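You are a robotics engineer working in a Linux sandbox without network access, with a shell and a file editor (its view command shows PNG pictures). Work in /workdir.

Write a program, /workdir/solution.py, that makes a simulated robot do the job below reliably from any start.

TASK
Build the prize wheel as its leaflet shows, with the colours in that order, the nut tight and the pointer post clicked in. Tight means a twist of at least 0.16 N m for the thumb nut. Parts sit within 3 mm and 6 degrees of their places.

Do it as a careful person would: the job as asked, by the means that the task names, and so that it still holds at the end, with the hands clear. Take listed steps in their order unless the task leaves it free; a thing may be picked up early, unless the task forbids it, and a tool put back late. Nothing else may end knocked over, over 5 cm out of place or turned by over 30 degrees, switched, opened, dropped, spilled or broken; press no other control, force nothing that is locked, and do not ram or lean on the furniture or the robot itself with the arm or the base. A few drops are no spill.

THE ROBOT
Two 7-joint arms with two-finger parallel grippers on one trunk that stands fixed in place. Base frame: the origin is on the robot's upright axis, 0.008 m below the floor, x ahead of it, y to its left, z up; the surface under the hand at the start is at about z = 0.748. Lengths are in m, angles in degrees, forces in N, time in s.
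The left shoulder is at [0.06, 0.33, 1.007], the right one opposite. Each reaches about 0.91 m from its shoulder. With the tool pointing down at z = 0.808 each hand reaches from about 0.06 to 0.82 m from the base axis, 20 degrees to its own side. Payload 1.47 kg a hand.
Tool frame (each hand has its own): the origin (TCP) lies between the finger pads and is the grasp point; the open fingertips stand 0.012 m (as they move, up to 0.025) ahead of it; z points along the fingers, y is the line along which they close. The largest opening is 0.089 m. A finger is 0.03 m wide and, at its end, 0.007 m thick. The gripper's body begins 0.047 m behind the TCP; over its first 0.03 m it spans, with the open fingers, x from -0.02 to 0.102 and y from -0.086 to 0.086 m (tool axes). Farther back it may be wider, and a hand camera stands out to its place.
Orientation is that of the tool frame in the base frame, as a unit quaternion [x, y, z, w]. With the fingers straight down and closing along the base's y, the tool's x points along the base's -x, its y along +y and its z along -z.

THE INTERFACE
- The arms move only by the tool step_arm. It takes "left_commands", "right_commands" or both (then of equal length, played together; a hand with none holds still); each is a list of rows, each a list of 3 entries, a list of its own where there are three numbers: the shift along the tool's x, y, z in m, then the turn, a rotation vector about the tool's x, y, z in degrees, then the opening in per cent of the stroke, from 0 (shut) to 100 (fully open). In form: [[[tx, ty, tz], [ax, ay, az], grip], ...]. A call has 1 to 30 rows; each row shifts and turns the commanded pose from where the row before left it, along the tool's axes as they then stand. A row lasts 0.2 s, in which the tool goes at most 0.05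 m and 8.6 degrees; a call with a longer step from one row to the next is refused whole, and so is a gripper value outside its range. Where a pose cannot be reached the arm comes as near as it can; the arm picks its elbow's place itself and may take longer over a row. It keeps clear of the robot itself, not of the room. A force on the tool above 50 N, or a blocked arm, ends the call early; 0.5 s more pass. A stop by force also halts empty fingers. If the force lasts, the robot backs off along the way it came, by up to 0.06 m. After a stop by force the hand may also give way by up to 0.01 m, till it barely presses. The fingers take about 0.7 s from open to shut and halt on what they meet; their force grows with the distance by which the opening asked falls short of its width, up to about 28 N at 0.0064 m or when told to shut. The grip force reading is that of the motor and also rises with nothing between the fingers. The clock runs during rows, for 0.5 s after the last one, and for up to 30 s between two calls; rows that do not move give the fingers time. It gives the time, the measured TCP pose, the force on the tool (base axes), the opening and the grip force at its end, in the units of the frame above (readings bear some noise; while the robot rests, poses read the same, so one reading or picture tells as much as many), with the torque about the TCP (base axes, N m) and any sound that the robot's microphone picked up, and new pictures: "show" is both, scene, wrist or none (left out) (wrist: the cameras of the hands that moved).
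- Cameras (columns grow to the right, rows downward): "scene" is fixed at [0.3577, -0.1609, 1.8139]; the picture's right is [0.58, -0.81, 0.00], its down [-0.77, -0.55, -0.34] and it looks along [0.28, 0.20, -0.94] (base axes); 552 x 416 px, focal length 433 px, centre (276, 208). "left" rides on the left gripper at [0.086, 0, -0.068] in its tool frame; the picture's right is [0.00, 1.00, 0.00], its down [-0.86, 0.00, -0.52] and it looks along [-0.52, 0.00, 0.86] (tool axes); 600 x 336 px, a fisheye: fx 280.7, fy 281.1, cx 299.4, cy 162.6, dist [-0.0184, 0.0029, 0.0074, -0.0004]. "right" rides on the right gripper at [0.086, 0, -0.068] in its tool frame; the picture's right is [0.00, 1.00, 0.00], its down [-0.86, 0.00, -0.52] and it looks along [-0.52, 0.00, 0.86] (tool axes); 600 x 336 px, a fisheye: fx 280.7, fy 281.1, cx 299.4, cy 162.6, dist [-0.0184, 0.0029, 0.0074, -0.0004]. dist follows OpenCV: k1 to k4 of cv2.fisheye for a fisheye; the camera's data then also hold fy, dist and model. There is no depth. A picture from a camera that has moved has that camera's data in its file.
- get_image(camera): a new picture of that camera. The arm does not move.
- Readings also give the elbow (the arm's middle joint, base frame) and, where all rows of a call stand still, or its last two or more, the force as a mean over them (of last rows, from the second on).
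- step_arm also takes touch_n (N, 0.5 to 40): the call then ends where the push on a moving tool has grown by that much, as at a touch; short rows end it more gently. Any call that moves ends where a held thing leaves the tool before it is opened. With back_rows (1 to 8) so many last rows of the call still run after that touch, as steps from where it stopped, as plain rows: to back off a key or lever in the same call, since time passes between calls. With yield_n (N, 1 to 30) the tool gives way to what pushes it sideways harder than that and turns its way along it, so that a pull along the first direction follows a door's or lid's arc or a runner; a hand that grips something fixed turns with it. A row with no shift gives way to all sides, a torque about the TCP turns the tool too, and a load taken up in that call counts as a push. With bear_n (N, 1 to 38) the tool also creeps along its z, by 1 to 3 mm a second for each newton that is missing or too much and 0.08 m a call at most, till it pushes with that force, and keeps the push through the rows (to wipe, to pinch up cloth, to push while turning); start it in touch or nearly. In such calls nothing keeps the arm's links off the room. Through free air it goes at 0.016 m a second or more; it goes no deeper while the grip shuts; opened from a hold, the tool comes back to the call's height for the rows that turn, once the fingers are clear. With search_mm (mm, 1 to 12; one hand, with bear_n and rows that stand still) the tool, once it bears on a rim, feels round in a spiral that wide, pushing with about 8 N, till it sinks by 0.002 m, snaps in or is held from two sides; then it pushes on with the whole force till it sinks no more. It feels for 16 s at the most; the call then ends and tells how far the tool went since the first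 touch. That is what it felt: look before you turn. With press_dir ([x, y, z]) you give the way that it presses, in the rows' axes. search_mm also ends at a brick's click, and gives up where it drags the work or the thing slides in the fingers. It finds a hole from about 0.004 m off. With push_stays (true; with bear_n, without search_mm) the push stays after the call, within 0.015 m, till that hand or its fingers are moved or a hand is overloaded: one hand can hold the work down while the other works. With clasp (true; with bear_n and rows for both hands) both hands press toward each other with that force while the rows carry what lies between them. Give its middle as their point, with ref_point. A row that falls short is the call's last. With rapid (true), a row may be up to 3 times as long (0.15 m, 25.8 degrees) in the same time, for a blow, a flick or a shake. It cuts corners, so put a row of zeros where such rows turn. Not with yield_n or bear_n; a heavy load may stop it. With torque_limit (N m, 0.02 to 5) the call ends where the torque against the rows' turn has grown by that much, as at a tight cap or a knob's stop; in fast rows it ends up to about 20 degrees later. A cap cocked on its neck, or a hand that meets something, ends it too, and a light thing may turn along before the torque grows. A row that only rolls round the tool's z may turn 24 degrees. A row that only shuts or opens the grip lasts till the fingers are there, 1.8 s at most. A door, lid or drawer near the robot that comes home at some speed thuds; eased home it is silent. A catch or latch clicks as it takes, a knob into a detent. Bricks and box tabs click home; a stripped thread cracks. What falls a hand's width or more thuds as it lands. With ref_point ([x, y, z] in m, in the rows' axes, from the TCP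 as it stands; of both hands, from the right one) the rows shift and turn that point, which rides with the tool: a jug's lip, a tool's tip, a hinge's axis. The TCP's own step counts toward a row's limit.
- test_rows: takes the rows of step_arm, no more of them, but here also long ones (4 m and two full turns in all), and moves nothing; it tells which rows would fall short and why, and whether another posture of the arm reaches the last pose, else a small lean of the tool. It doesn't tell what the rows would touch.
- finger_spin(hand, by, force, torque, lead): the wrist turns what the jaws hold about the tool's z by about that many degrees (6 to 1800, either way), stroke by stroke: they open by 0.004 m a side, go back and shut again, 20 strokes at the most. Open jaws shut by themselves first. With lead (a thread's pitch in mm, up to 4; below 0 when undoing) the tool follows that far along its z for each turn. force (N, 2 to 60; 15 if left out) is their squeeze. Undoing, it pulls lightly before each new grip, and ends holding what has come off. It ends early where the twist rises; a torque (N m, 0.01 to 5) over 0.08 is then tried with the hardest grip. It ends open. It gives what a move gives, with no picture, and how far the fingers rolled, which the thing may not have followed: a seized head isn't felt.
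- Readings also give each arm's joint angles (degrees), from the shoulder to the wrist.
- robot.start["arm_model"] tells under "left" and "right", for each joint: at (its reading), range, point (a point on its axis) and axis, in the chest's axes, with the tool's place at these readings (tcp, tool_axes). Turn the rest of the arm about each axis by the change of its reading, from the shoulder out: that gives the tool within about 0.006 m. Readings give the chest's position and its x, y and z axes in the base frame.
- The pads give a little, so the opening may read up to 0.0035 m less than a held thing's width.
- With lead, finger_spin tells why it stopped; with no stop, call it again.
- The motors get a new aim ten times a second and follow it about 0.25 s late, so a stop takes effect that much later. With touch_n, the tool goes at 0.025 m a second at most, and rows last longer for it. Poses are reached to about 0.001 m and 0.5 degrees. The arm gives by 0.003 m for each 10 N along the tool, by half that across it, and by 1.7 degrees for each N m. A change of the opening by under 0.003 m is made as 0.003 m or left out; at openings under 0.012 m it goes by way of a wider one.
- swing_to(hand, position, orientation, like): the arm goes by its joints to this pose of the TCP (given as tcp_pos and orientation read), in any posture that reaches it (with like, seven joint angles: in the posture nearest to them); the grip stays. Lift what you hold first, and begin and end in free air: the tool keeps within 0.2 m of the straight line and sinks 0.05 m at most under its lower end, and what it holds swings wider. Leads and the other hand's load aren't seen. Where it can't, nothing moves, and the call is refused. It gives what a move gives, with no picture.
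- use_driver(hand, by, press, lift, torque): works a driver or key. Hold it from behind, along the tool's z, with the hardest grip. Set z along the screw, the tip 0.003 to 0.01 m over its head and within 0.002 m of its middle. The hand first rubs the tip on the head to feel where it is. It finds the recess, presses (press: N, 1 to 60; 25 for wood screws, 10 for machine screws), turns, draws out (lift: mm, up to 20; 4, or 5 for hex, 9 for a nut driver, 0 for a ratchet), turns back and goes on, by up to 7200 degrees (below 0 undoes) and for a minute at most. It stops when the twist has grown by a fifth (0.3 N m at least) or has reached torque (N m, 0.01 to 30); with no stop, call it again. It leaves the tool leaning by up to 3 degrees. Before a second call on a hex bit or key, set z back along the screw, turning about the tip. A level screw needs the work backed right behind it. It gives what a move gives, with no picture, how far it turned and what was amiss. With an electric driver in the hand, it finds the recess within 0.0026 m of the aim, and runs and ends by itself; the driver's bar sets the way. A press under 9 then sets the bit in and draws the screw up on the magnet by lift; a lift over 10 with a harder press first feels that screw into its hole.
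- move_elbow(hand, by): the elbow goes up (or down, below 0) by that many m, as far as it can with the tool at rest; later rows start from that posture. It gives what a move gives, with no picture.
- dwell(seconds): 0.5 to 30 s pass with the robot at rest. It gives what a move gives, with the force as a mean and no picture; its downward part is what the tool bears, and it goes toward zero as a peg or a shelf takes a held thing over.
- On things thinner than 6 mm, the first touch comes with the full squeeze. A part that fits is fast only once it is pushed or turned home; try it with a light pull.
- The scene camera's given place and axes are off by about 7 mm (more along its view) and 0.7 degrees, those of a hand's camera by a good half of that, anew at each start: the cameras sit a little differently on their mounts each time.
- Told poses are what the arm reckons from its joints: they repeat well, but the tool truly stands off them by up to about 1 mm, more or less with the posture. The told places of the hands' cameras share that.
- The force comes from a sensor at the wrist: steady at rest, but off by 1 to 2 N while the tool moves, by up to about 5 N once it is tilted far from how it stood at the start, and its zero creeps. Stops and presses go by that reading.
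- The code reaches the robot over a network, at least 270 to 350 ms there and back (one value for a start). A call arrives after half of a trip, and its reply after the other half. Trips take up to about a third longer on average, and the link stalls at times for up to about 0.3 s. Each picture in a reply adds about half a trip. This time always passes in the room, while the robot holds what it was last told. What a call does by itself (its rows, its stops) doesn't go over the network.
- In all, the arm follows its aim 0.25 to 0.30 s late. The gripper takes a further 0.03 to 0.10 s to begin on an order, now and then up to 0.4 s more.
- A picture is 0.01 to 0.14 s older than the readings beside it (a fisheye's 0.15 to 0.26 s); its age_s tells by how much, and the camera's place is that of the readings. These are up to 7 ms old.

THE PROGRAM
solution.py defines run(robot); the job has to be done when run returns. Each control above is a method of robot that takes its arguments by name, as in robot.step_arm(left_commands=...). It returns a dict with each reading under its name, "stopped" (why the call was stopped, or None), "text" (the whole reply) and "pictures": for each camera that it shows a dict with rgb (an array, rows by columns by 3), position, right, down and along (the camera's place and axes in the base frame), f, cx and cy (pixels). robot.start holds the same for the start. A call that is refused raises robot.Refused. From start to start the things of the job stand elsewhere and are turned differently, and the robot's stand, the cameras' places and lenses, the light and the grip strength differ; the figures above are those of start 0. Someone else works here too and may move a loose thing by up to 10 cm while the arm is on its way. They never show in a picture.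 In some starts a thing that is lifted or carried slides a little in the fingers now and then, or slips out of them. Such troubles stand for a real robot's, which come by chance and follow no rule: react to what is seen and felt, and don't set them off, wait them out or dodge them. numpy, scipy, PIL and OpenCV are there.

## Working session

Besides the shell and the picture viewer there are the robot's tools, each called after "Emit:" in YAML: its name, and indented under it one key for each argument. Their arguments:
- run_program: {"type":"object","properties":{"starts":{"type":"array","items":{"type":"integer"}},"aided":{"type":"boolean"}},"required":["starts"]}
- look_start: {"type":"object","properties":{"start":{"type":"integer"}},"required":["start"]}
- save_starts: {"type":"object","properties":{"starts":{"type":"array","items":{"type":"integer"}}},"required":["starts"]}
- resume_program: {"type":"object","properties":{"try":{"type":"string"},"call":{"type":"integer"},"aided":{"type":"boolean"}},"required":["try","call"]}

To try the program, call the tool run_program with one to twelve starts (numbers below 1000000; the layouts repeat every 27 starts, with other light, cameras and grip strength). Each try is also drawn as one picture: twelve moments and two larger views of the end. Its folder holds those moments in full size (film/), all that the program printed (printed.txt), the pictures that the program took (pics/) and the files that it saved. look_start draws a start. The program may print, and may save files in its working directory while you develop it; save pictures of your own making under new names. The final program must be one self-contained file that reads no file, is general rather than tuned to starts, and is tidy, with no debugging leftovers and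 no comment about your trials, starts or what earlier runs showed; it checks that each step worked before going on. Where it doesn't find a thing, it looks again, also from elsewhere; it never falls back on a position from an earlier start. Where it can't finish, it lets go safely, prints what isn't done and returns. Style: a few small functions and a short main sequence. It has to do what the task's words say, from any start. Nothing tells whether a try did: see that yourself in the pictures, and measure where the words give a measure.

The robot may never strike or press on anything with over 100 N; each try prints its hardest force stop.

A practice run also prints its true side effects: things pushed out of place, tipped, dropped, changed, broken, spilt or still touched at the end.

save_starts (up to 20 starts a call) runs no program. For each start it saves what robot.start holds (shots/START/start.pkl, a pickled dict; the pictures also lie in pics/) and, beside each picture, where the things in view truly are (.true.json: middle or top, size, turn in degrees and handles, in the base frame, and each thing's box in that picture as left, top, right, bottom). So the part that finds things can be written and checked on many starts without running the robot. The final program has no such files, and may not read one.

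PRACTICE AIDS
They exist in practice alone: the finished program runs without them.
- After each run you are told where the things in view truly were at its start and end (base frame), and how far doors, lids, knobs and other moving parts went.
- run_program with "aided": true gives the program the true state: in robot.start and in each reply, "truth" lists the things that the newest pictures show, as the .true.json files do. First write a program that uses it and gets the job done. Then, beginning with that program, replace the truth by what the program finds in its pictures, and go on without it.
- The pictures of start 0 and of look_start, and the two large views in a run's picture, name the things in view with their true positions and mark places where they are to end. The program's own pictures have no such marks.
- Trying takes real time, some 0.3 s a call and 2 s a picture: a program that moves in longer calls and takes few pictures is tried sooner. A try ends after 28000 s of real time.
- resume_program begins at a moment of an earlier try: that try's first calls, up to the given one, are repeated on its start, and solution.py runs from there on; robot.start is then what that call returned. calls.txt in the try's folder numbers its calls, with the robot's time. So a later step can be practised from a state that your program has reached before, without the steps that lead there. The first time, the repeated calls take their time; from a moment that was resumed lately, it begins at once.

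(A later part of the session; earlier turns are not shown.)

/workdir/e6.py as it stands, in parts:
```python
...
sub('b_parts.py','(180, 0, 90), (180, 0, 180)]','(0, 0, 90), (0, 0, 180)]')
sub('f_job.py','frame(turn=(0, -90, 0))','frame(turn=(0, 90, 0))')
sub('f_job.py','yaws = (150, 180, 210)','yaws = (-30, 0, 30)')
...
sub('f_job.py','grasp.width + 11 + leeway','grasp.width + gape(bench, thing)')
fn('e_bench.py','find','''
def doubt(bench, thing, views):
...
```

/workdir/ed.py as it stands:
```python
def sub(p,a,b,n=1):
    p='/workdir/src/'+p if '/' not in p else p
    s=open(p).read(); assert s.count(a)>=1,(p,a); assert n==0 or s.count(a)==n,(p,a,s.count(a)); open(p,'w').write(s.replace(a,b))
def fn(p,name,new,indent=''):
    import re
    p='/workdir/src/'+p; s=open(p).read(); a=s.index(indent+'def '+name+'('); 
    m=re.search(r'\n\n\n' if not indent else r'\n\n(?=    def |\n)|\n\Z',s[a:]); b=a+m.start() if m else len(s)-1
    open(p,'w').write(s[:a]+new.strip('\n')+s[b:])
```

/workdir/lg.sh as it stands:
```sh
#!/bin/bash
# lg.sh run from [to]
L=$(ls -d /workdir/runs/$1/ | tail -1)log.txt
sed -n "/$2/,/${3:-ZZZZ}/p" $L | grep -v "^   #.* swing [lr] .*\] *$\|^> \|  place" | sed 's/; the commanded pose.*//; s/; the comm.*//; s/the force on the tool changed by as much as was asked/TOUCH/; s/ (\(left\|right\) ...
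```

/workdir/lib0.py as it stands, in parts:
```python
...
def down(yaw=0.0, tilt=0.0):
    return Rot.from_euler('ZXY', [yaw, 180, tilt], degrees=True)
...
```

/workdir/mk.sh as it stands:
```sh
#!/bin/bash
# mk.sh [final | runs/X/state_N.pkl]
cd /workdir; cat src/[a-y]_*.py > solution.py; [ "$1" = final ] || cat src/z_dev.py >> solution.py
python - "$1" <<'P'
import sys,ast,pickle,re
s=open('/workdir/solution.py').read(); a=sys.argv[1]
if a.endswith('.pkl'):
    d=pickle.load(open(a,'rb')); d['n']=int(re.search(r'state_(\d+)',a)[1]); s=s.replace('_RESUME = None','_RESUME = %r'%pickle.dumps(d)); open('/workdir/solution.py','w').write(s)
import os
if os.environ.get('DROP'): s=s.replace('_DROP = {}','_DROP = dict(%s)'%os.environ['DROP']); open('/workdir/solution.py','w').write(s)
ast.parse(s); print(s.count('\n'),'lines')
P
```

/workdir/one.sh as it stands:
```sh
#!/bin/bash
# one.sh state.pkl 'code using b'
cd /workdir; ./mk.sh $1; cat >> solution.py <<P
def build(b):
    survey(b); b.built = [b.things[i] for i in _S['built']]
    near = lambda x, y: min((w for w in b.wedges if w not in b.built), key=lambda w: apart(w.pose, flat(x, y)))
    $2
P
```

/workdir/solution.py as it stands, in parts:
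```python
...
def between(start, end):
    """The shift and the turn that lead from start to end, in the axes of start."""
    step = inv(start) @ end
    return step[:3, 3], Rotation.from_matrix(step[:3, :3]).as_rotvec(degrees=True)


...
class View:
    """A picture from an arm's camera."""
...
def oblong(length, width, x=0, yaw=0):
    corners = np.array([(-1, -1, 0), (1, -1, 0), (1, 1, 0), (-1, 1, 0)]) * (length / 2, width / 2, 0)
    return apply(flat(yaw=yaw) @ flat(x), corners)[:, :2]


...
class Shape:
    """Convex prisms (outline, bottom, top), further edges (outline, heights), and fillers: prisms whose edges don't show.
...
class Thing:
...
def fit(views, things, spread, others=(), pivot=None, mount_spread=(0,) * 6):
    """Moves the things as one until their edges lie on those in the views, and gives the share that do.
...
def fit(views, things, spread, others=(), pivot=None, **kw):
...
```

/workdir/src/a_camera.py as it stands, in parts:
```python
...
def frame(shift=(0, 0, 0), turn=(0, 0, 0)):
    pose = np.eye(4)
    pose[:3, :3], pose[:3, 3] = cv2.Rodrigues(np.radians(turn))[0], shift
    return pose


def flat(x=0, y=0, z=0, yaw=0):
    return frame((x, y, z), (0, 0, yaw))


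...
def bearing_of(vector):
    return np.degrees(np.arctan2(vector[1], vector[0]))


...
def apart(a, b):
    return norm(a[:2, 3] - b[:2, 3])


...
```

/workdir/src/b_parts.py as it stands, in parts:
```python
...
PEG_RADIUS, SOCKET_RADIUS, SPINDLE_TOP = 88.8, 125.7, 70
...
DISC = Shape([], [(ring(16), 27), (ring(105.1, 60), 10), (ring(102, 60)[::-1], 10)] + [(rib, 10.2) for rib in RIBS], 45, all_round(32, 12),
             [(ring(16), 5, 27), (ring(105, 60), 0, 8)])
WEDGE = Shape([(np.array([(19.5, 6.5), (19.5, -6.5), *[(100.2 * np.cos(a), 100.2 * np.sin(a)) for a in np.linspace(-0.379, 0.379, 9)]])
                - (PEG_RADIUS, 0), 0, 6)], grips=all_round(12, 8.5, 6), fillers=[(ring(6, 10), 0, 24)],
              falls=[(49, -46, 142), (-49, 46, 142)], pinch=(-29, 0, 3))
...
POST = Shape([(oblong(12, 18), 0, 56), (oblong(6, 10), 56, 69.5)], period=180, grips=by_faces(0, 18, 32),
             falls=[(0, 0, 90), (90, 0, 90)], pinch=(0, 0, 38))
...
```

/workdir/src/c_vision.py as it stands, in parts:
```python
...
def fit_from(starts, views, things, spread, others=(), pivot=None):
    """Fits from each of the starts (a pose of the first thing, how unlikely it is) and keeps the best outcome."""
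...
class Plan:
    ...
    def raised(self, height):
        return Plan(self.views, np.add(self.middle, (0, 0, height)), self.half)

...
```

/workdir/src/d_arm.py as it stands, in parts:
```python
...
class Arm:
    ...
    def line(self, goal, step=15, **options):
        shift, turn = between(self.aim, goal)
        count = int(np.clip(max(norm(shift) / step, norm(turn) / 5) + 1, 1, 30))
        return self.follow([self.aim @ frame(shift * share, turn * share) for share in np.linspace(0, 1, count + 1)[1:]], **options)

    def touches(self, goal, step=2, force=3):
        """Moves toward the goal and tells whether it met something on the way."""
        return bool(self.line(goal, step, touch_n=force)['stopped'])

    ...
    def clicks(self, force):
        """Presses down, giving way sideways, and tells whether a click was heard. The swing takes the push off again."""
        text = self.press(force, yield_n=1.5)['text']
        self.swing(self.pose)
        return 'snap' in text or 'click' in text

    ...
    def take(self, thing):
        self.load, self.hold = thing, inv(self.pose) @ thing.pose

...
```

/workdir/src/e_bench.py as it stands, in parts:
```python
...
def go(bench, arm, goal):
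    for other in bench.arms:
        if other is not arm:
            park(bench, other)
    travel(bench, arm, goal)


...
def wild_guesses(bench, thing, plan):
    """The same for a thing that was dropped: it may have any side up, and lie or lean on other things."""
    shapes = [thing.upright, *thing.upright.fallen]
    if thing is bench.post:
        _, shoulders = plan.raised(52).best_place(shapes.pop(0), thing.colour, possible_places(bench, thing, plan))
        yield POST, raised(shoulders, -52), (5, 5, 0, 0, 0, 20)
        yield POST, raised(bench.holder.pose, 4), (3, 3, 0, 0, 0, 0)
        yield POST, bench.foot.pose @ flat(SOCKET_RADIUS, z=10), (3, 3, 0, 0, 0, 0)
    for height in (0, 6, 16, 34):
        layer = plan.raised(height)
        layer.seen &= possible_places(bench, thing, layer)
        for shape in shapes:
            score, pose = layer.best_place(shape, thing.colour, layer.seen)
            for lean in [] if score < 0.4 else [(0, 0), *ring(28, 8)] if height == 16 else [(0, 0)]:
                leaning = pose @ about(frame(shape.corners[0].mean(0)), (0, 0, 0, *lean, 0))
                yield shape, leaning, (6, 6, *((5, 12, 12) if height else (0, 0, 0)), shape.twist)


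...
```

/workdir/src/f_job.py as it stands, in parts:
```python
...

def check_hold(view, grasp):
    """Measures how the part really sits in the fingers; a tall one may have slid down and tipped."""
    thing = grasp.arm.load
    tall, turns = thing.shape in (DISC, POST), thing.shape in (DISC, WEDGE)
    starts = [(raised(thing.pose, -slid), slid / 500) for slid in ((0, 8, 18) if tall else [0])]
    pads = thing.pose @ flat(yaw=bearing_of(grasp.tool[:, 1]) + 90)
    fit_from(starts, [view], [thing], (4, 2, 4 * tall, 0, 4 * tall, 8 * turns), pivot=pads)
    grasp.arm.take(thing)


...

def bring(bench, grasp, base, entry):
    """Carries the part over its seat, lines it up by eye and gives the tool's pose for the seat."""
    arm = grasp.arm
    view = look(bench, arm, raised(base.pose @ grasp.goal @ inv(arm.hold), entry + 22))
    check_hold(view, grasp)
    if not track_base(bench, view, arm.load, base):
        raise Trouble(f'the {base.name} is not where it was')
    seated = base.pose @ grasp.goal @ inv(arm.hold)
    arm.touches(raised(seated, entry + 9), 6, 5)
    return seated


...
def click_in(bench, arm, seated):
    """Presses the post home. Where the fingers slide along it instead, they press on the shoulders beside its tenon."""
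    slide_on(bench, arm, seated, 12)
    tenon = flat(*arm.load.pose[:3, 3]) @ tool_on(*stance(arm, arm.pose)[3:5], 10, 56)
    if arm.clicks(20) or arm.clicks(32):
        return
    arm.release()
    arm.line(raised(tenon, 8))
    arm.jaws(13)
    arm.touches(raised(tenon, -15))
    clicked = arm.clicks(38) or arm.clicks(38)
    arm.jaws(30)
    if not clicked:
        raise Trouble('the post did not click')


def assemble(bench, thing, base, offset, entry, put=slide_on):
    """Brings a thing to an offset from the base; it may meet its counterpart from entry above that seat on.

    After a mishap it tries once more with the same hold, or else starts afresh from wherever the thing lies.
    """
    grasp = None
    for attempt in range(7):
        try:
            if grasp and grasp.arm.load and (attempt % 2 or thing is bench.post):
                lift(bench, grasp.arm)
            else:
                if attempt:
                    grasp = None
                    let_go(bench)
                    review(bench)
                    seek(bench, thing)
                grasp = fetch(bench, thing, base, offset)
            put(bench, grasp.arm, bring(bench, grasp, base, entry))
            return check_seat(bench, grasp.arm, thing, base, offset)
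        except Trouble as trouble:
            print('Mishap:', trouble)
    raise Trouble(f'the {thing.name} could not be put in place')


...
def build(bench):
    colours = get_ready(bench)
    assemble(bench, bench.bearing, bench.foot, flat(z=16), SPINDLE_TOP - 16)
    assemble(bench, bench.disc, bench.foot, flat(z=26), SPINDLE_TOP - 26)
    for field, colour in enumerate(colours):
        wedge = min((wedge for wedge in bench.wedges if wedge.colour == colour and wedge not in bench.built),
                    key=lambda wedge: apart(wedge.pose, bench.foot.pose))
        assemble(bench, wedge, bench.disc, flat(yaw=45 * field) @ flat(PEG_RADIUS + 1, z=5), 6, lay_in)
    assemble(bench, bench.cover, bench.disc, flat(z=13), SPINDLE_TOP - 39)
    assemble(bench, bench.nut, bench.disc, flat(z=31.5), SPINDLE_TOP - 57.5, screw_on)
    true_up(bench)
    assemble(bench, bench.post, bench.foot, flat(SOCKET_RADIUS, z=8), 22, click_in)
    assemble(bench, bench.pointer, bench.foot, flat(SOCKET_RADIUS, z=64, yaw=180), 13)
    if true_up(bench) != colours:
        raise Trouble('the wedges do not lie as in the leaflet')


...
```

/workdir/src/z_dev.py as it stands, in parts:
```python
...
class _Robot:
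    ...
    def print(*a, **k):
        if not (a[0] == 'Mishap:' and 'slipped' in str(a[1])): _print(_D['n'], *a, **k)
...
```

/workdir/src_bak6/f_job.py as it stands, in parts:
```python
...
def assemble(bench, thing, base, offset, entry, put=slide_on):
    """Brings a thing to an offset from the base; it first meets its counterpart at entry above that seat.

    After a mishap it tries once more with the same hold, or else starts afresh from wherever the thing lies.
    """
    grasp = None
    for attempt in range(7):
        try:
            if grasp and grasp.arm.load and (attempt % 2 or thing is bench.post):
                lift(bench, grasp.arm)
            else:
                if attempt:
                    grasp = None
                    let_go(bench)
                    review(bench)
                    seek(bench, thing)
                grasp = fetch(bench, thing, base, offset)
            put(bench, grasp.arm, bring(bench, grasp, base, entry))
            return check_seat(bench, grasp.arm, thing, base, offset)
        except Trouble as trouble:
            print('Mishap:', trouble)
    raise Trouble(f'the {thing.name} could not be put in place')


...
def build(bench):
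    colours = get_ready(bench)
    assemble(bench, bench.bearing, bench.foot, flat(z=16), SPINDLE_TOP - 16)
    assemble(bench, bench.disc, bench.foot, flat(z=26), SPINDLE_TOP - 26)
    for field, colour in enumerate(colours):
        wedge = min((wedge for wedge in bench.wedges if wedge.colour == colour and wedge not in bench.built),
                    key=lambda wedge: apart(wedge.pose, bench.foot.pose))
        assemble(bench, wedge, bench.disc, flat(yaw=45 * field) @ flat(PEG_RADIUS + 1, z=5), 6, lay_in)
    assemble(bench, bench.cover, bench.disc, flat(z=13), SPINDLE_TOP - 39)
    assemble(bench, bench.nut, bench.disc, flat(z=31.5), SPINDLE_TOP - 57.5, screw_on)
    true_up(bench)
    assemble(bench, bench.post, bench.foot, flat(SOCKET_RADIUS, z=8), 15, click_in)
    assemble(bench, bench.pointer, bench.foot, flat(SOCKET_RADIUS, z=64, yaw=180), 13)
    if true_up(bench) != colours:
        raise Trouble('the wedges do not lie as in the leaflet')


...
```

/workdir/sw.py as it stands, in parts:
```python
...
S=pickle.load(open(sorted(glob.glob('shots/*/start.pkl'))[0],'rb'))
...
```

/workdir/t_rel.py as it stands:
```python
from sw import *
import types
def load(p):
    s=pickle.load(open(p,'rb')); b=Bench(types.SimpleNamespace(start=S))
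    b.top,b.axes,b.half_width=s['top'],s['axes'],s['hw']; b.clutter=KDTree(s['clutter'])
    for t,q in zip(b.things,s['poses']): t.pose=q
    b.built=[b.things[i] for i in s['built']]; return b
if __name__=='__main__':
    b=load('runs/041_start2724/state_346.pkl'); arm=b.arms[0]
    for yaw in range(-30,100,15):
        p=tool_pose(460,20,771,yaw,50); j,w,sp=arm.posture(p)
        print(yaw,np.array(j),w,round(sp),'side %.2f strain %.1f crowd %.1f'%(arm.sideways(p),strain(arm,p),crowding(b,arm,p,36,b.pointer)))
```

```bash
cd /workdir && ./mk.sh final; W=170 ./lg.sh "054_start237508" "> true_up" "# 386" | grep -v "fit disc 10 0.[0-5]\|wedge 1" | head -100; ls runs/054_start237508/*.jpg | tail -20 | xargs -n1 basename | tr '\n' ' '
```

```text
1338 lines
# 313 815.8 l 2 show: wrist [623.2 71.2 943.7] F [-0.5, 0.5, 0.0] Tz 0.01 w 88.4 
 fit disc 10 0.62 [-0. -0.3 0. ] [0. 0. 0.] at [650.9 59.3 769.2] -133.8 
 fit disc 10 0.65 [-0.2 -0.1 0. ] [ 0. 0. -0.] at [650.9 59.3 769.2] -88.8 
 fit disc 10 0.61 [-0.2 0. 0. ] [ 0. 0. -0.] at [650.9 59.3 769.2] -43.8 
 fit disc 10 0.85 [-0.2 0.2 0. ] [ 0. 0. -0.] at [650.9 59.3 769.2] 1.2 
 fit disc 10 0.62 [0. 0.3 0. ] [0. 0. 0.] at [650.9 59.3 769.2] 46.2 
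 fit disc 10 0.65 [0.2 0.1 0. ] [ 0. 0. -0.] at [650.9 59.3 769.2] 91.2 
 fit disc 10 0.61 [ 0.2 -0. 0. ] [ 0. 0. -0.] at [650.9 59.3 769.2] 136.2 
 fit disc 10 0.85 [ 0.2 -0.2 0. ] [ 0. 0. -0.] at [650.9 59.3 769.2] -178.8 
 fit disc 10 0.85 [-0. 0. 0.] [ 0. 0. -0.] at [650.9 59.3 769.2] 1.2 
 fit foot 3 0.65 [0. 0. 0.] [ 0. 0. -0.2] at [650.9 59.3 743.2] 1.7 
< best_grasp post 17.8 (left, 0, 40) cpu 0.0
# 316 822.4 l 2 show: wrist [767.1 -47.8 887.4] F [-0.4, 0.4, -0.1] Tz 0.04 w 68.4 
 fit post 1 0.56 [-0.5 1.2 0. ] [0. 0. 0.] at [789.5 -45.4 747.2] 2.2 
< locate post True
# 317 824.3 l 4 touch_n: 6 [782.8 -46.7 885.5] F [-0.7, 0.3, -0.6] Tz 0.03 w 31.7 
# 318 829.1 l 20 touch_n: 5 [782.8 -46.2 806.8] F [-0.3, 0.3, 0.0] Tz 0.04 w 31.7 
# 319 830.6 l 1 [782.8 -46.2 807.2] F [-0.8, 0.4, 0.2] Tz 0.02 w 18.0 
# 320 833.5 l 10 touch_n: 7 [782.8 -45.7 844.6] F [-0.7, 0.4, -0.7] Tz 0.02 w 18.0 
# 321 835.0 l 3 touch_n: 7 [782.8 -45.6 854.1] F [-0.7, 0.0, -0.5] Tz 0.07 w 18.0 
< fetch post foot 17.8 (left, 0, 40) cpu 0.1
# 323 838.0 l 2 show: wrist [770.2 62.6 855. ] F [-0.6, 0.2, -0.5] Tz 0.05 w 18.0 
 fit post 1 0.66 [ 0.7 -0.4 -0.7] [-0. -1.1 -0. ] at [777.6 63.1 794.3] 1.7 
 fit post 1 0.69 [ 0.4 -0.5 1. ] [-0. -1.2 -0. ] at [777.6 63. 788.1] 1.7 
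 fit post 1 0.8 [-4. -0.3 -0.4] [-0. 3.9 -0. ] at [771.8 63.1 776.6] 1.8 
 fit foot 3 0.61 [ 0.7 -1. 0. ] [0. 0. 0.4] at [651.7 58.3 743.2] 2.1 
# 324 839.5 l 1 touch_n: 5 [770.8 63. 860.1] F [-0.6, 0.2, -0.4] Tz 0.04 w 18.0 
# 325 844.0 l 18 touch_n: 3 [770.5 62.5 826.2] F [-0.6, 0.3, 1.8] Tz 0.04 w 18.0 
# 326 845.0 l 1 touch_n: 3 [770.4 62.5 826.2] F [-0.2, 0.0, 2.7] Tz 0.04 w 18.0 
# 327 846.0 l 1 touch_n: 3 [770.4 62.5 826.2] F [-0.2, 0.2, 2.7] Tz 0.02 w 18.0 
! TROUBLE slide_on left the post does not go on
# 328 851.1 l 21 touch_n: 7 [771.4 63.3 905.2] F [-0.6, 0.2, 0.0] Tz 0.05 w 18.0 
# 330 853.5 l 2 show: wrist [771. 62.5 873.5] F [-0.8, 0.3, -0.5] Tz 0.04 w 18.0 
 fit post 1 0.87 [-0.1 -0. 2.3] [ 0. -0.1 -0. ] at [777.7 62.8 797.7] 2.2 
 fit post 1 0.81 [-0. 0.1 0.5] [ 0. -0.2 -0. ] at [777.8 62.9 787.9] 2.2 
 fit post 1 0.79 [-0. 0.2 0.3] [ 0. -0.3 -0. ] at [777.8 63. 777.7] 2.2 
 fit foot 3 0.58 [0.3 0.5 0. ] [0. 0. 0.3] at [651.9 58.9 743.2] 2.5 
# 331 855.2 l 3 touch_n: 5 [771. 63.9 858.3] F [-0.7, 0.4, -0.1] Tz 0.02 w 18.0 
# 332 859.9 l 18 touch_n: 3 [771.9 63.6 826.4] F [-0.9, 0.4, 0.2] Tz 0.03 w 18.0 [row 18: TOUCH
# 333 862.8 l 10 bear_n: 20, yield_n: 1.5 [771.9 63.3 826.3] F [-2.1, 0.7, 19.3] Tz 0.07 w 18.0 
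# 335 866.7 l 10 bear_n: 32, yield_n: 1.5 [773.9 63.2 824.5] F [-1.8, 1.1, 30.1] Tz 0.07 w 18.0 
# 337 869.1 l 1 [773.9 63. 824.4] F [-0.6, 0.3, 0.1] Tz 0.03 w 29.9 
# 338 870.4 l 2 [770.7 63.2 842.7] F [-0.7, 0.7, -0.3] Tz 0.0 w 29.9 
# 339 871.8 l 1 [771.1 63.4 843.4] F [-0.8, 0.1, -0.2] Tz 0.05 w 12.8 
# 340 875.1 l 12 touch_n: 3 [771.1 63. 820. ] F [-0.6, 0.3, 0.0] Tz 0.04 w 12.8 
# 341 878.0 l 10 bear_n: 38, yield_n: 1.5 [781.9 62.7 794.9] F [-4.6, 5.3, 32.6] Tz -0.03 w 13.6 
# 343 882.4 l 10 bear_n: 38, yield_n: 1.5 [782.9 62.8 796. ] F [-2.5, 1.3, 4.1] Tz 0.05 w 13.2 [stops so far: 1, row 10: the arm was blocked (hand on something outside)
# 345 884.7 l 1 [782.6 62.7 795.8] F [-1.0, 0.3, 0.1] Tz 0.04 w 30.4 [stops so far: 1]
! TROUBLE click_in left the post did not click
# 346 886.0 l 1 [782.6 62.9 795.9] F [-0.6, 0.3, 0.1] Tz 0.05 w 42.5 [stops so far: 1]
# 347 888.0 l 5 [782.5 63.3 856. ] F [-0.7, 0.3, -0.1] Tz 0.05 w 42.5 [stops so far: 1]
# 348 889.5 l 1 [782.6 63.2 856.2] F [-0.8, 0.3, -0.1] Tz 0.04 w 88.9 [stops so far: 1]
# 351 893.9 l 2 show: wrist [624.3 71.2 943.4] F [-0.7, 0.6, 0.1] Tz 0.02 w 88.9 [stops so far: 1]
 fit disc 10 0.61 [0.9 0. 0. ] [0. 0. 0.7] at [650.3 58.6 769.2] -133.1 
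 fit disc 10 0.64 [ 0.7 -0.6 0. ] [0. 0. 0.6] at [650.3 58.6 769.2] -88.2 
 fit disc 10 0.82 [-0.6 -0.7 0. ] [0. 0. 0.7] at [650.3 58.6 769.2] 1.9 
 fit disc 10 0.61 [-0.9 -0. 0. ] [0. 0. 0.7] at [650.3 58.6 769.2] 46.9 
 fit disc 10 0.64 [-0.7 0.6 0. ] [0. 0. 0.6] at [650.3 58.6 769.2] 91.8 
 fit disc 10 0.82 [0.6 0.7 0. ] [0. 0. 0.7] at [650.3 58.6 769.2] -178.1 
 fit disc 10 0.82 [0. 0. 0.] [0. 0. 0.] at [650.3 58.6 769.2] 1.9 
 fit foot 3 0.7 [ 0. -0. 0.] [ 0. 0. -0.5] at [650.3 58.6 743.2] 2.0 
# 353 897.8 l 2 show: wrist [663.8 60.6 943.2] F [-0.8, 0.4, 0.1] Tz 0.03 w 88.9 [stops so far: 1]
# 355 900.5 l 2 show: wrist [694.3 144.4 943.2] F [-0.7, 0.3, 0.1] Tz 0.03 w 88.9 [stops so far: 1]
 FIND post False shape 0 [786.3 63.8 6.1] 3 lean 5 [(0.47, 1, 12), (0.43, 1, 13), (0.38, 1, 16), (0.36, 1, 20)]
# 358 909.2 l 2 show: wrist [ 459.6 239.7 1078.9] F [-0.7, 0.3, 0.0] Tz 0.02 w 88.9 [stops so far: 1]
# 360 912.0 l 2 show: wrist [ 579.5 239.9 1078.7] F [-0.6, -0.1, -0.2] Tz 0.04 w 88.9 [stops so far: 1]
# 362 914.9 l 2 show: wrist [ 679.8 239.3 1078.4] F [-0.6, 0.3, -0.3] Tz 0.03 w 88.9 [stops so far: 1]
# 367 924.8 r 2 show: wrist [ 460.4 -240. 1077.9] F [-0.1, -0.2, -0.5] Tz 0.02 w 88.9 [stops so far: 1]
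# 369 927.8 r 2 show: wrist [ 580.1 -239.9 1078.3] F [-0.1, -0.4, -0.5] Tz 0.04 w 88.9 [stops so far: 1]
# 371 930.6 r 2 show: wrist [ 680.1 -239.8 1078.2] F [0.2, -0.1, -0.6] Tz 0.02 w 88.9 [stops so far: 1]
 FIND post True shape 2 [936.6 337.6 21.8] 15 lean 17 [(0.47, 2, 21), (0.46, 2, 34), (0.44, 2, 17), (0.44, 2, 6)]
# 376 960.8 l 2 show: wrist [719.5 290.6 943.2] F [-0.4, 0.3, 0.0] Tz 0.03 w 88.9 [stops so far: 1]
# 378 965.1 l 2 show: wrist [718.4 380.2 943.5] F [-0.3, 0.4, -0.1] Tz 0.01 w 88.9 [stops so far: 1]
 FIND post True shape 2 [712.6 134.4 27.4] 140 lean 11 [(0.49, 2, 34), (0.47, 2, 12), (0.46, 2, 17), (0.45, 2, 16)]
< best_grasp post inf None cpu 0.0
< best_grasp post 1862.0 (left, 0, -30) cpu 0.0
< best_grasp post 81.9 (left, 180, 10) cpu 0.0
< relay_grasp post 81.9 (left, 180, 10) cpu 0.0
# 381 974.9 l 2 show: wrist [719.2 136.1 883.4] F [-0.4, 0.3, 0.0] Tz 0.0 w 61.6 [stops so far: 1]
 fit post 1 0.27 [ 5.2 -0.1 0. ] [-0. 0. 0.] at [708.8 137.7 771.3] 140.3 
< locate post True
# 382 978.2 l 11 touch_n: 6 [714.4 136.9 833.6] F [-0.5, 0.0, -0.1] Tz 0.01 w 18.7 [stops so far: 1]
# 383 980.3 l 9 touch_n: 5 [715.2 137.1 820.1] F [-0.3, -0.1, 1.4] Tz 0.0 w 18.7 [stops so far: 1, row 6: TOUCH
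# 384 981.9 l 4 [714. 136.8 869.8] F [-0.4, 0.2, -0.1] Tz -0.01 w 18.7 [stops so far: 1]
< best_grasp spot 2.3 (left, 15, 0) cpu 0.1
! TROUBLE take_hold post the hand met something above the post
# 385 983.3 l 1 [714. 136.8 870.1] F [-0.4, 0.1, -0.1] Tz 0.0 w 30.8 [stops so far: 1]
# 386 985.2 l 5 [714. 136. 929.1] F [-0.4, -0.2, -0.2] Tz 0.0 w 30.8 [stops so far: 1]
fit_465.jpg fit_476.jpg fit_506.jpg fit_515.jpg fit_546.jpg seek_355.jpg seek_371.jpg seek_378.jpg seek_393.jpg seek_409.jpg seek_416.jpg seek_436.jpg seek_452.jpg seek_459.jpg seek_480.jpg seek_496.jpg seek_503.jpg seek_519.jpg seek_535.jpg seek_542.jpg 
```

```bash
cd /workdir && ls runs/054_start237508/pics | grep png | sed -n 55,72p | tr '\n' ' '; python - <<'E'
import pickle,cv2,numpy as np,glob
d='runs/054_start237508/'
F=pickle.load(open(d+'fits.pkl','rb'))
pics=sorted(glob.glob(d+'pics/*.png'))[3:]
ns={}
for f in F:
    if 316<=f['n']<=355: ns[f['n']]=f['pic']
print(ns,[pics[p-1][-14:] for p in ns.values()])
ims=[]
for n,p in list(ns.items())+[(353,ns[355]-1)]:
    im=cv2.imread(pics[p-1]); im=((im/255.)**.7*255).astype(np.uint8)
    im=cv2.resize(im[:,130:470] if n not in (323,330) else im[130:330,200:400],(560,560),interpolation=cv2.INTER_CUBIC); cv2.putText(im,str(n),(5,25),0,.9,(0,255,255),2); ims.append(im)
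cv2.imwrite('/tmp/m.png',np.vstack([np.hstack(ims[:3]),np.hstack(ims[3:6])]))
E
grep -h "search_mm" runs/0[45]*/log.txt | sed 's/.*search_mm/search_mm/' | cut -c1-330 | shuf -n 14 --random-source=/bin/ls
```

```text
296_left.png 302_left.png 307_left.png 316_left.png 324_left.png 326_left.png 335_left.png 354_left.png 356_left.png 359_left.png 367_left.png 374_left.png 396_left.png 398_left.png 400_left.png 403_left.png 405_left.png 407_left.png {316: 61, 323: 62, 330: 63, 351: 64, 355: 66} ['s/359_left.png', 's/367_left.png', 's/374_left.png', 's/396_left.png', 's/400_left.png']
search_mm': 3} [ 633.6 -130.4  784.9] F [-0.5, -0.8, -1.0] Tz 0.06 w 39.1  ['the right tool went since the first touch: [0.0, -0.0009, -0.0419]', 'stopped in row 10 (right hand): it sank and bears again, or is held from two sides; the commanded pose is now the measured one']
search_mm': 3} [ 599.9 -160.4  840.8] F [0.2, -0.2, -0.3] Tz 0.0 w 28.7  ['the right tool went since the first touch: [-0.0013, 0.0001, -0.0044]', 'stopped in row 10 (right hand): it sank and bears again, or is held from two sides; the commanded pose is now the measured one']
search_mm': 3} [619.7  83.6 813.7] F [-0.9, 0.1, 1.2] Tz -0.01 w 51.1  ['the left tool went since the first touch: [-0.0011, 0.001, -0.012]', 'stopped in row 10 (left hand): it sank and bears again, or is held from two sides; the commanded pose is now the measured one']
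search_mm': 3} [639.4  36.3 834.4] F [0.1, -0.8, 0.1] Tz 0.0 w 28.1  ['the left tool went since the first touch: [-0.0011, 0.0004, -0.0042]', 'stopped in row 10 (left hand): it sank and bears again, or is held from two sides; the commanded pose is now the measured one']
search_mm': 3} [ 615.  -111.4  835.3] F [-0.1, -0.4, 0.4] Tz -0.03 w 28.8  ['the right tool went since the first touch: [0.0001, 0.0018, -0.0045]', 'stopped in row 10 (right hand): it sank and bears again, or is held from two sides; the commanded pose is now the measured one']
search_mm': 3} [598.6 -76.1 835.5] F [-0.5, 0.3, 0.7] Tz -0.01 w 37.2  ['the left tool went since the first touch: [-0.0011, 0.0014, -0.0109]', 'stopped in row 10 (left hand): it sank and bears again, or is held from two sides; the commanded pose is now the measured one']
search_mm': 3} [768.8 -44.6 836.5] F [-0.5, 0.8, 1.4] Tz 0.0 w 24.0  ['the right tool went since the first touch: [-0.0005, -0.0006, -0.0113]', 'stopped in row 10 (right hand): it sank and bears again, or is held from two sides; the commanded pose is now the measured one']
search_mm': 3} [775.9 -46.2 839.9] F [0.1, -0.2, 0.0] Tz 0.02 w 24.0  ['the right tool went since the first touch: [-0.0005, -0.0009, -0.0112]', 'stopped in row 10 (right hand): it sank and bears again, or is held from two sides; the commanded pose is now the measured one']
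search_mm': 3} [582.9 -10.1 788.2] F [-0.5, -0.5, 0.3] Tz 0.0 w 37.2  ['the left tool went since the first touch: [0.0004, 0.0003, -0.0421]', 'stopped in row 10 (left hand): it sank and bears again, or is held from two sides; the commanded pose is now the measured one']
search_mm': 3} [649.3 -36.8 786.1] F [0.2, 0.1, 0.4] Tz 0.0 w 39.6  ['the right tool went since the first touch: [-0.0005, -0.0002, -0.0419]', 'stopped in row 10 (right hand): it sank and bears again, or is held from two sides; the commanded pose is now the measured one']
search_mm': 3} [649.5 -36.5 807. ] F [-0.1, 0.2, -1.2] Tz 0.01 w 30.7  ['the right tool went since the first touch: [-0.0001, -0.0004, -0.0319]', 'stopped in row 10 (right hand): it sank and bears again, or is held from two sides; the commanded pose is now the measured one']
search_mm': 3} [638.7 -18.2 831.1] F [0.7, -0.9, 0.7] Tz 0.01 w 39.3  ['the left tool went since the first touch: [-0.0015, 0.001, 0.0]', 'stopped in row 10 (left hand): it sank and bears again, or is held from two sides; the commanded pose is now the measured one']
search_mm': 3} [647.9 -37.1 837.8] F [0.9, -0.6, 0.3] Tz -0.02 w 28.1  ['the right tool went since the first touch: [-0.0033, -0.0037, -0.0045]', 'stopped in row 10 (right hand): it sank and bears again, or is held from two sides; the commanded pose is now the measured one']
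search_mm': 3} [638.   34.9 805.3] F [1.1, 0.3, 0.5] Tz 0.0 w 50.4  ['the right tool went since the first touch: [-0.0013, -0.0008, -0.0049]', 'stopped in row 10 (right hand): it sank and bears again, or is held from two sides; the commanded pose is now the measured one']
```

View /tmp/m.png

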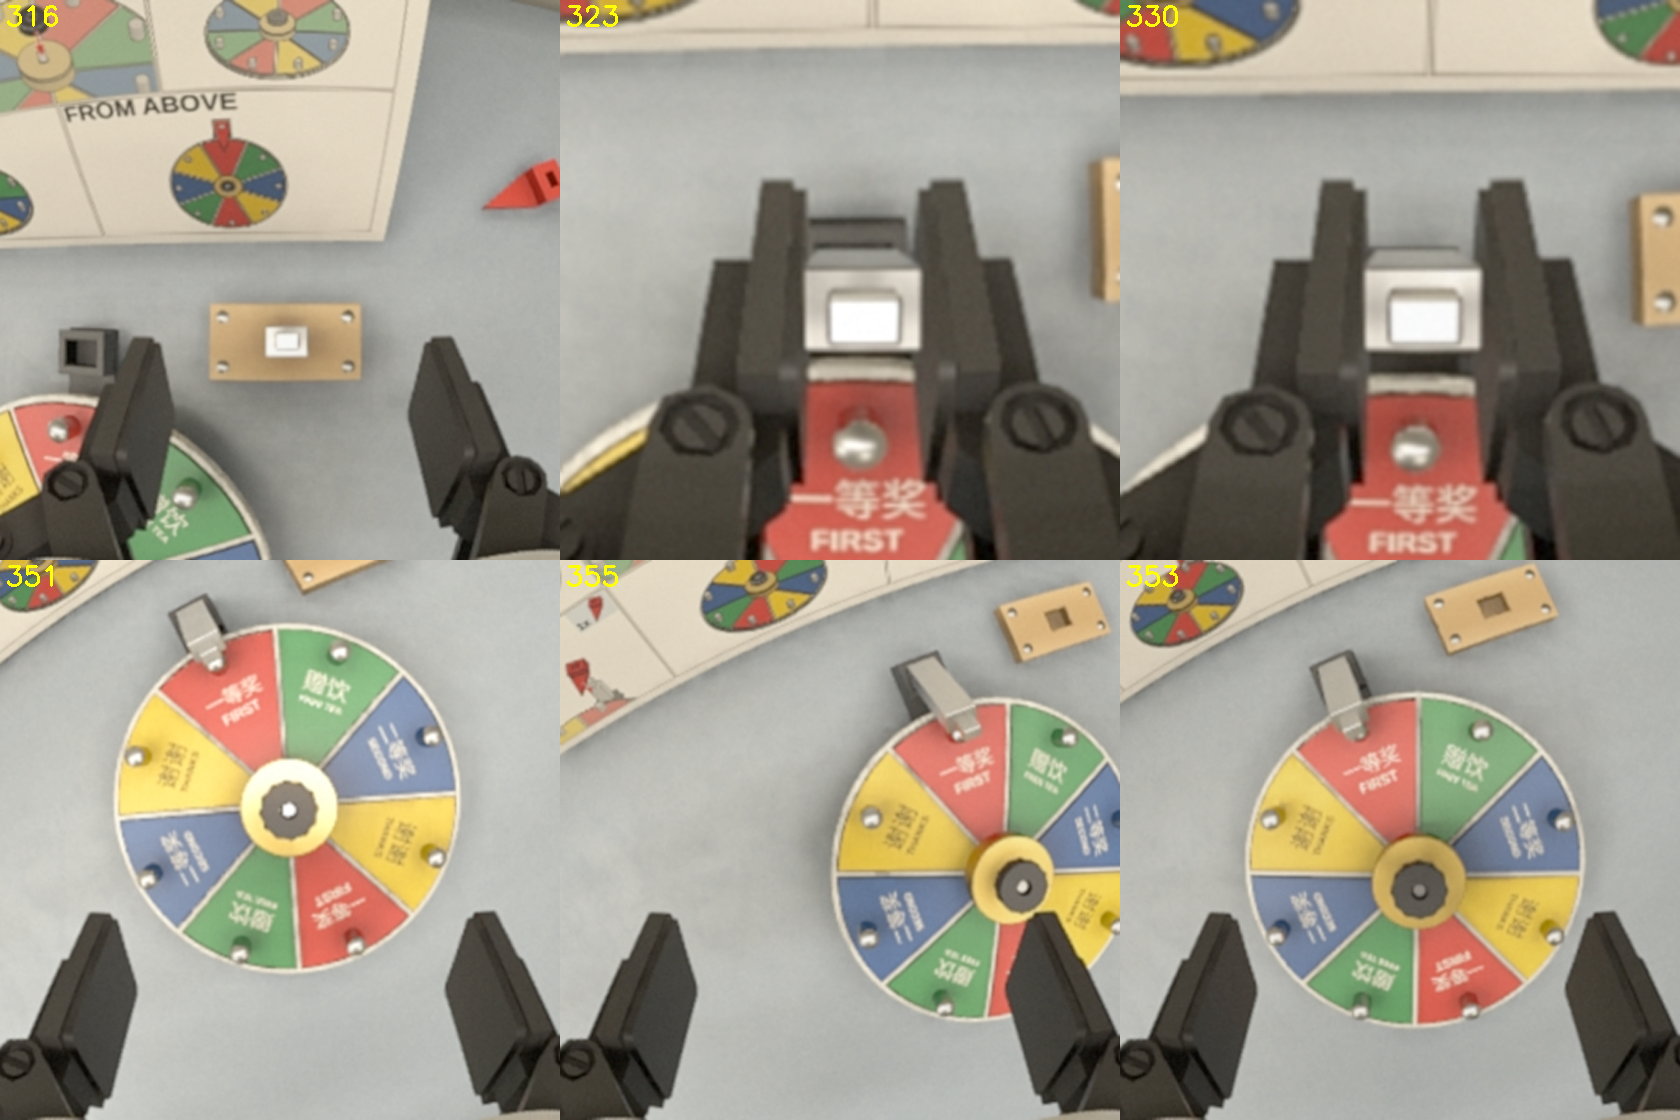

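```bash
cd /workdir && cat > pf.py <<'E'
import pickle,glob,cv2,numpy as np,types,sys
import solution as S
np.set_printoptions(suppress=True,precision=1)
def view(d,f,st=None,back=0):
    st=st or f['arm']; pics=sorted(glob.glob(d+'/pics/*.png'))[3:]
    arm=types.SimpleNamespace(mount=st['mount'].copy(),bias=st['bias'],pose=st['pose'],opening=st['opening'])
    return S.View(dict(st['lens'],rgb=cv2.imread(pics[f['pic']-1-back])[...,::-1]),arm)
def cases():
    for d in sorted(glob.glob('runs/04[07]_*')+glob.glob('runs/054_*')):
        F=pickle.load(open(d+'/fits.pkl','rb')) or []
        for f in F:
            if f['things']==[13] and tuple(f.get('spread',()))[:3]==(4,2,4):
                yield d,f,view(d,f); break
if __name__=='__main__':
    C=list(cases())
    for th,tt,sh,top in [(12,6,56,69.5),(12.5,6,56,69.5),(13,6,56,69.5),(12.5,6.3,56,69),(12.5,6,55,69),(12.5,6,57,69),(12.5,6,56,68),(12.5,6,56,70)]:
        shape=S.Shape([(S.oblong(th,18),0,sh),(S.oblong(tt,10),sh,top)],period=180); R=[]
        for d,f,v in C:
            t=S.Thing('post',shape,'steel'); t.pose=f['poses'][13]
            q=S.fit([v],[t],(4,2,2,0,4,0),(),f['pivot']); s,r=S.between(f['pivot'],t.pose@S.inv(f['poses'][13])@f['pivot']); R.append([q*100,*s,r[1]])
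        R=np.array(R); print(th,tt,sh,top,len(R),R.mean(0),R.std(0))
E
python pf.py
```

```text
12 6 56 69.5 35 [71.3  0.   0.1 -0.8 -0.7] [8.1 0.6 0.4 0.7 0.6]
12.5 6 56 69.5 35 [73.2 -0.4  0.1 -1.4 -0.7] [8.3 0.6 0.4 0.6 0.7]
13 6 56 69.5 35 [71.8 -0.8  0.1 -1.8 -0.7] [8.2 0.7 0.4 0.7 0.7]
12.5 6.3 56 69 35 [73.7 -0.3  0.1 -1.4 -0.9] [8.9 0.6 0.5 0.5 0.7]
12.5 6 55 69 35 [69.  -0.3  0.1 -1.1 -1.2] [7.9 0.6 0.4 0.6 0.8]
12.5 6 57 69 35 [65.1 -0.1  0.1 -0.9 -0.5] [7.6 0.7 0.4 0.9 0.7]
12.5 6 56 68 35 [66.   0.   0.1 -0.6 -0.9] [8.4 0.6 0.5 0.7 0.6]
12.5 6 56 70 35 [69.2 -0.5  0.1 -1.7 -0.7] [7.6 0.7 0.4 0.6 0.7]
```

```bash
cd /workdir && python - <<'E'
from ed import sub, fn
fn('f_job.py','check_hold','''def check_hold(view, grasp):
    """Measures how the part really sits in the fingers; a tall one may have tipped, and the disc may have slid far down."""
    thing = grasp.arm.load
    tall, turns = thing.shape in (DISC, POST), thing.shape in (DISC, WEDGE)
    starts = [(raised(thing.pose, -slid), slid / 500) for slid in ((0, 8, 18) if thing.shape is DISC else [0])]
    pads = thing.pose @ flat(yaw=bearing_of(grasp.tool[:, 1]) + 90)
    fit_from(starts, [view], [thing], (4, 2, {DISC: 4, POST: 1}.get(thing.shape, 0), 0, 4 * tall, 8 * turns), pivot=pads)
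    grasp.arm.take(thing)
''')
sub('f_job.py','''def bring(bench, grasp, base, entry):
    """Carries the part over its seat, lines it up by eye and gives the tool's pose for the seat."""
    arm = grasp.arm
''','''def tap_post(bench, arm, rim):
    """Taps the post on the socket's rim to feel how far it has slid in the fingers; the camera looks along it and can't tell."""
    go(bench, arm, raised(rim @ inv(arm.hold), 29))
    if arm.touches(raised(rim @ inv(arm.hold), -15)):
        bench.post.pose = raised(bench.post.pose, (rim - bench.post.pose)[2, 3])
        arm.take(bench.post)
    arm.line(raised(rim @ inv(arm.hold), 22))


def bring(bench, grasp, base, entry):
    """Carries the part over its seat, lines it up by eye and gives the tool's pose for the seat."""
    arm = grasp.arm
    if arm.load is bench.post:
        tap_post(bench, arm, base.pose @ grasp.goal @ flat(y=6, z=entry))
''')
sub('f_job.py', "flat(SOCKET_RADIUS, z=8), 22, click_in)", "flat(SOCKET_RADIUS, z=8), 15, click_in)")
sub('f_job.py', "it may meet its counterpart from entry above that seat on.", "it first meets its counterpart at entry above that seat.")
sub('f_job.py', '''    arm.touches(raised(tenon, -15))
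    clicked = arm.clicks(38) or arm.clicks(38)
''','''    clicked = arm.touches(raised(tenon, -15)) and (arm.clicks(38) or arm.clicks(38))
''')
E
./mk.sh final; cat > pf2.py <<'E'
from pf import *
from t_rel import load
for d in sorted(glob.glob('runs/0[3-5]*')):
    try: F=pickle.load(open(d+'/fits.pkl','rb')) or []
    except FileNotFoundError: continue
    for f in F:
        if f.get('seek') and f['things']==[13] and len(f['views'])==2 and S.apart(f['poses'][13],f['poses'][0]@S.flat(125))<70:
            b=load(sorted(glob.glob(d+'/state_*.pkl'))[0])
            for t,p in zip(b.things,f['poses']): t.pose=p
            try: V=[view(d,f,s,k) for s,k in zip(f['views'],(1,0))]
            except Exception as e: print(d,e); continue
            out=[]
            for z,lean in ((10,0),(19,-30),(19,-18),(19,-42)):
                b.post.pose=b.foot.pose@S.frame((S.SOCKET_RADIUS,0,z),(0,lean,0))
                q=S.fit(V,[b.post],(4,3,3,0,10,0) if lean else (3,3,0,0,0,0)); s,r=S.between(b.foot.pose@S.flat(S.SOCKET_RADIUS),b.post.pose); out.append(f'{q:.2f} {s} {r[1]:.0f}')
            print(d,f['n'],' | '.join(out))
E
python pf2.py
```

```text
1348 lines
runs/046_start2725 463 0.10 [ 1.4  3.3 10. ] 0 | 0.09 [ 2.9 -0.7 19.6] -28 | 0.09 [ 4.5  0.9 18.6] -13 | 0.09 [ 3.4 -1.8 20. ] -44
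runs/046_start2725 486 0.08 [-0.7 -0.2 10. ] 0 | 0.12 [-1.9  1.3 18.4] -31 | 0.12 [-3.2  4.9 17.4] -8 | 0.11 [ 2.1  1.2 19.6] -42
runs/046_start2725 500 0.19 [-0.1  6.8 10. ] 0 | 0.14 [-5.3  1.1 17.6] -34 | 0.14 [-5.8  2.5 17.8] -22 | 0.13 [-2.6 -3.8 17. ] -36
runs/046_start2725 521 0.11 [ 1.2  1.9 10. ] 0 | 0.11 [-3.6  0.1 18.2] -34 | 0.15 [-1.3  1.3 19.9] -25 | 0.14 [ 2.1  4.  19.1] -37
runs/046_start2725 543 0.05 [-0.9  1.2 10. ] 0 | 0.05 [-1.9  0.4 18.1] -33 | 0.04 [-2.2  0.3 18.3] -26 | 0.06 [ 1.1  2.7 21.1] -34
runs/046_start2725 566 0.15 [-0.6 -0.4 10. ] 0 | 0.21 [ 3.7  2.1 16.3] -33 | 0.20 [-0.6  0.6 19.7] -26 | 0.19 [ 0.9  3.  22.2] -38
runs/046_start2725 585 0.28 [ 6.   1.5 10. ] 0 | 0.22 [-2.2 -3.  20.7] -29 | 0.21 [ 4.5  0.1 13.1] -15 | 0.26 [-2.  -6.1 19.9] -38
runs/053_start2705 383 0.11 [ 0.6  2.4 10. ] 0 | 0.03 [-4.6 -2.6 18. ] -29 | 0.05 [-1.2 -1.  18.7] -17 | 0.06 [ 3.1 -2.3 20. ] -39
runs/054_start237508 355 0.27 [-0.4 -0.1 10. ] 0 | 0.73 [ 6.2 -0.1 20.3] -40 | 0.73 [ 6.1 -0.1 20.5] -40 | 0.75 [ 5.8 -0.1 22. ] -42
```

```bash
cd /workdir && python - <<'E'
from ed import sub
sub('e_bench.py','''        yield POST, bench.foot.pose @ flat(SOCKET_RADIUS, z=10), (3, 3, 0, 0, 0, 0)
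''','''        yield POST, bench.foot.pose @ flat(SOCKET_RADIUS, z=10), (3, 3, 0, 0, 0, 0)
        yield POST, bench.foot.pose @ frame((SOCKET_RADIUS + 4, 0, 20), (0, -33, 0)), (4, 3, 3, 0, 10, 0)
''')
E
ls runs/054_start237508/state_* | tail -1; ./mk.sh $(ls runs/054_start237508/state_* | tail -1)
```

```text
runs/054_start237508/state_313.pkl
1499 lines
```

Emit:
resume_program:
  try: "054_start237508"
  call: 313

```text
start 237508: the program ran to its end; ended at 964 s after 75 calls; force stops 0; side effects: none; picture: runs/055_start237508/film.png
truly, at the start (base frame, m): spindle foot middle [0.682, 0.06, 0.778], turned -88.0 degrees; thrust bearing middle [0.784, 0.169, 0.748], turned 91.0 degrees; ribbed disc middle [0.545, -0.173, 0.757], turned 170.0 degrees; red prize wedge middle [0.687, 0.29, 0.756], turned 92.0 degrees; yellow prize wedge middle [0.541, 0.361, 0.756], turned -97.0 degrees; blue prize wedge middle [0.485, 0.094, 0.756], turned 58.0 degrees; green prize wedge middle [0.65, 0.504, 0.756], turned 54.0 degrees; red prize wedge middle [0.693, 0.203, 0.756], turned -84.0 degrees; yellow prize wedge middle [0.543, 0.463, 0.756], turned -176.0 degrees; blue prize wedge middle [0.728, 0.378, 0.756], turned -81.0 degrees; green prize wedge middle [0.569, 0.24, 0.756], turned 93.0 degrees; hub cover middle [0.779, 0.256, 0.752], turned 103.0 degrees; red pointer middle [0.884, -0.193, 0.751], turned -158.0 degrees; thumb nut middle [0.491, 0.187, 0.751], turned -55.0 degrees; pointer post middle [0.791, -0.046, 0.782], turned -88.0 degrees
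truly, at the end (base frame, m): spindle foot middle [0.681, 0.06, 0.778], turned -88.0 degrees; ribbed disc middle [0.651, 0.059, 0.783], turned -179.0 degrees; red prize wedge middle [0.591, 0.058, 0.787], turned 91.0 degrees; yellow prize wedge middle [0.693, 0.103, 0.787], turned -43.0 degrees; blue prize wedge middle [0.649, 0.12, 0.787], turned 1.0 degrees; green prize wedge middle [0.695, 0.018, 0.787], turned -134.0 degrees; red prize wedge middle [0.712, 0.061, 0.787], turned -88.0 degrees; yellow prize wedge middle [0.609, 0.015, 0.787], turned 137.0 degrees; blue prize wedge middle [0.652, -0.001, 0.787], turned -179.0 degrees; green prize wedge middle [0.607, 0.101, 0.787], turned 47.0 degrees; hub cover middle [0.651, 0.059, 0.791], turned 104.0 degrees; red pointer middle [0.758, 0.063, 0.815], turned -88.0 degrees; thumb nut middle [0.651, 0.059, 0.809], turned 86.0 degrees; pointer post middle [0.778, 0.064, 0.786], turned -88.0 degrees; blue plug middle [0.377, 0.635, 0.749], turned -178.0 degrees; red plug middle [0.464, 0.643, 0.75], turned -178.0 degrees
calls 388 cpu 7
```

```bash
cd /workdir && W=150 ./lg.sh "055*" "fetch post foot [0-9]" "assemble pointer" | head -30; ./one.sh runs/054_start237508/state_313.pkl "b.post.pose = b.foot.pose @ flat(125, z=10); review(b); seek(b, b.post); _assemble(b, b.post, b.foot, flat(SOCKET_RADIUS, z=8), 15, click_in)"
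```

```text
< fetch post foot 17.8 (left, 0, 40) cpu 0.1
# 324 842.5 l 23 touch_n: 3 [770.1 68.4 827. ] F [-0.7, 0.2, 0.5] Tz 0.06 w 18.0 [row 18: TOUCH
# 325 843.8 l 2 [768.8 67.9 848.1] F [-0.6, 0.1, -0.3] Tz 0.05 w 18.0 
# 327 846.1 l 2 show: wrist [769.4 62.6 849.1] F [-0.6, 0.2, -0.5] Tz 0.04 w 18.0 
 fit post 1 0.62 [0.8 0.2 0.1] [-0. -0.6 0. ] at [777.1 63.7 788.5] 1.7 
 fit foot 3 0.66 [1.1 0.5 0. ] [0. 0. 0.1] at [651.8 59.9 743.2] 1.8 
# 328 847.8 l 3 touch_n: 5 [770.6 62.6 835.9] F [-0.3, 0.3, 0.1] Tz 0.04 w 18.0 
# 329 851.3 l 14 touch_n: 3 [770.7 63. 812.5] F [-0.7, 0.2, 0.4] Tz 0.04 w 18.0 [row 13: TOUCH
# 330 854.1 l 10 bear_n: 20, yield_n: 1.5 [769.9 62.9 811. ] F [-1.7, 1.2, 18.4] Tz 0.09 w 18.0 [heard: snap]
# 332 856.5 l 1 [769.8 62.9 810.8] F [-0.8, 0.4, 0.3] Tz 0.02 w 29.9 
# 333 858.2 l 4 [770.1 63.2 841.1] F [-0.7, 0.3, 0.3] Tz 0.04 w 29.9 
# 334 859.7 l 3 [753.4 62.6 889.7] F [-0.8, 0.5, -0.2] Tz 0.02 w 88.9 
# 335 860.9 l 2 show: wrist [753.7 62.4 890. ] F [-0.7, 0.3, -0.1] Tz 0.03 w 88.9 
 fit foot 3 0.61 [ 0.1 -0.6 0. ] [0. 0. 0.2] at [651.9 59.3 743.2] 2.0 
 fit post 1 0.56 [-1.4 0.1 0. ] [0. 0. 0.] at [776.1 63.7 751.2] 2.0 
 fit foot 4 0.54 [-0.2 0. 0. ] [0. 0. 0.] at [651.7 59.3 743.2] 2.0 
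1499 lines
```

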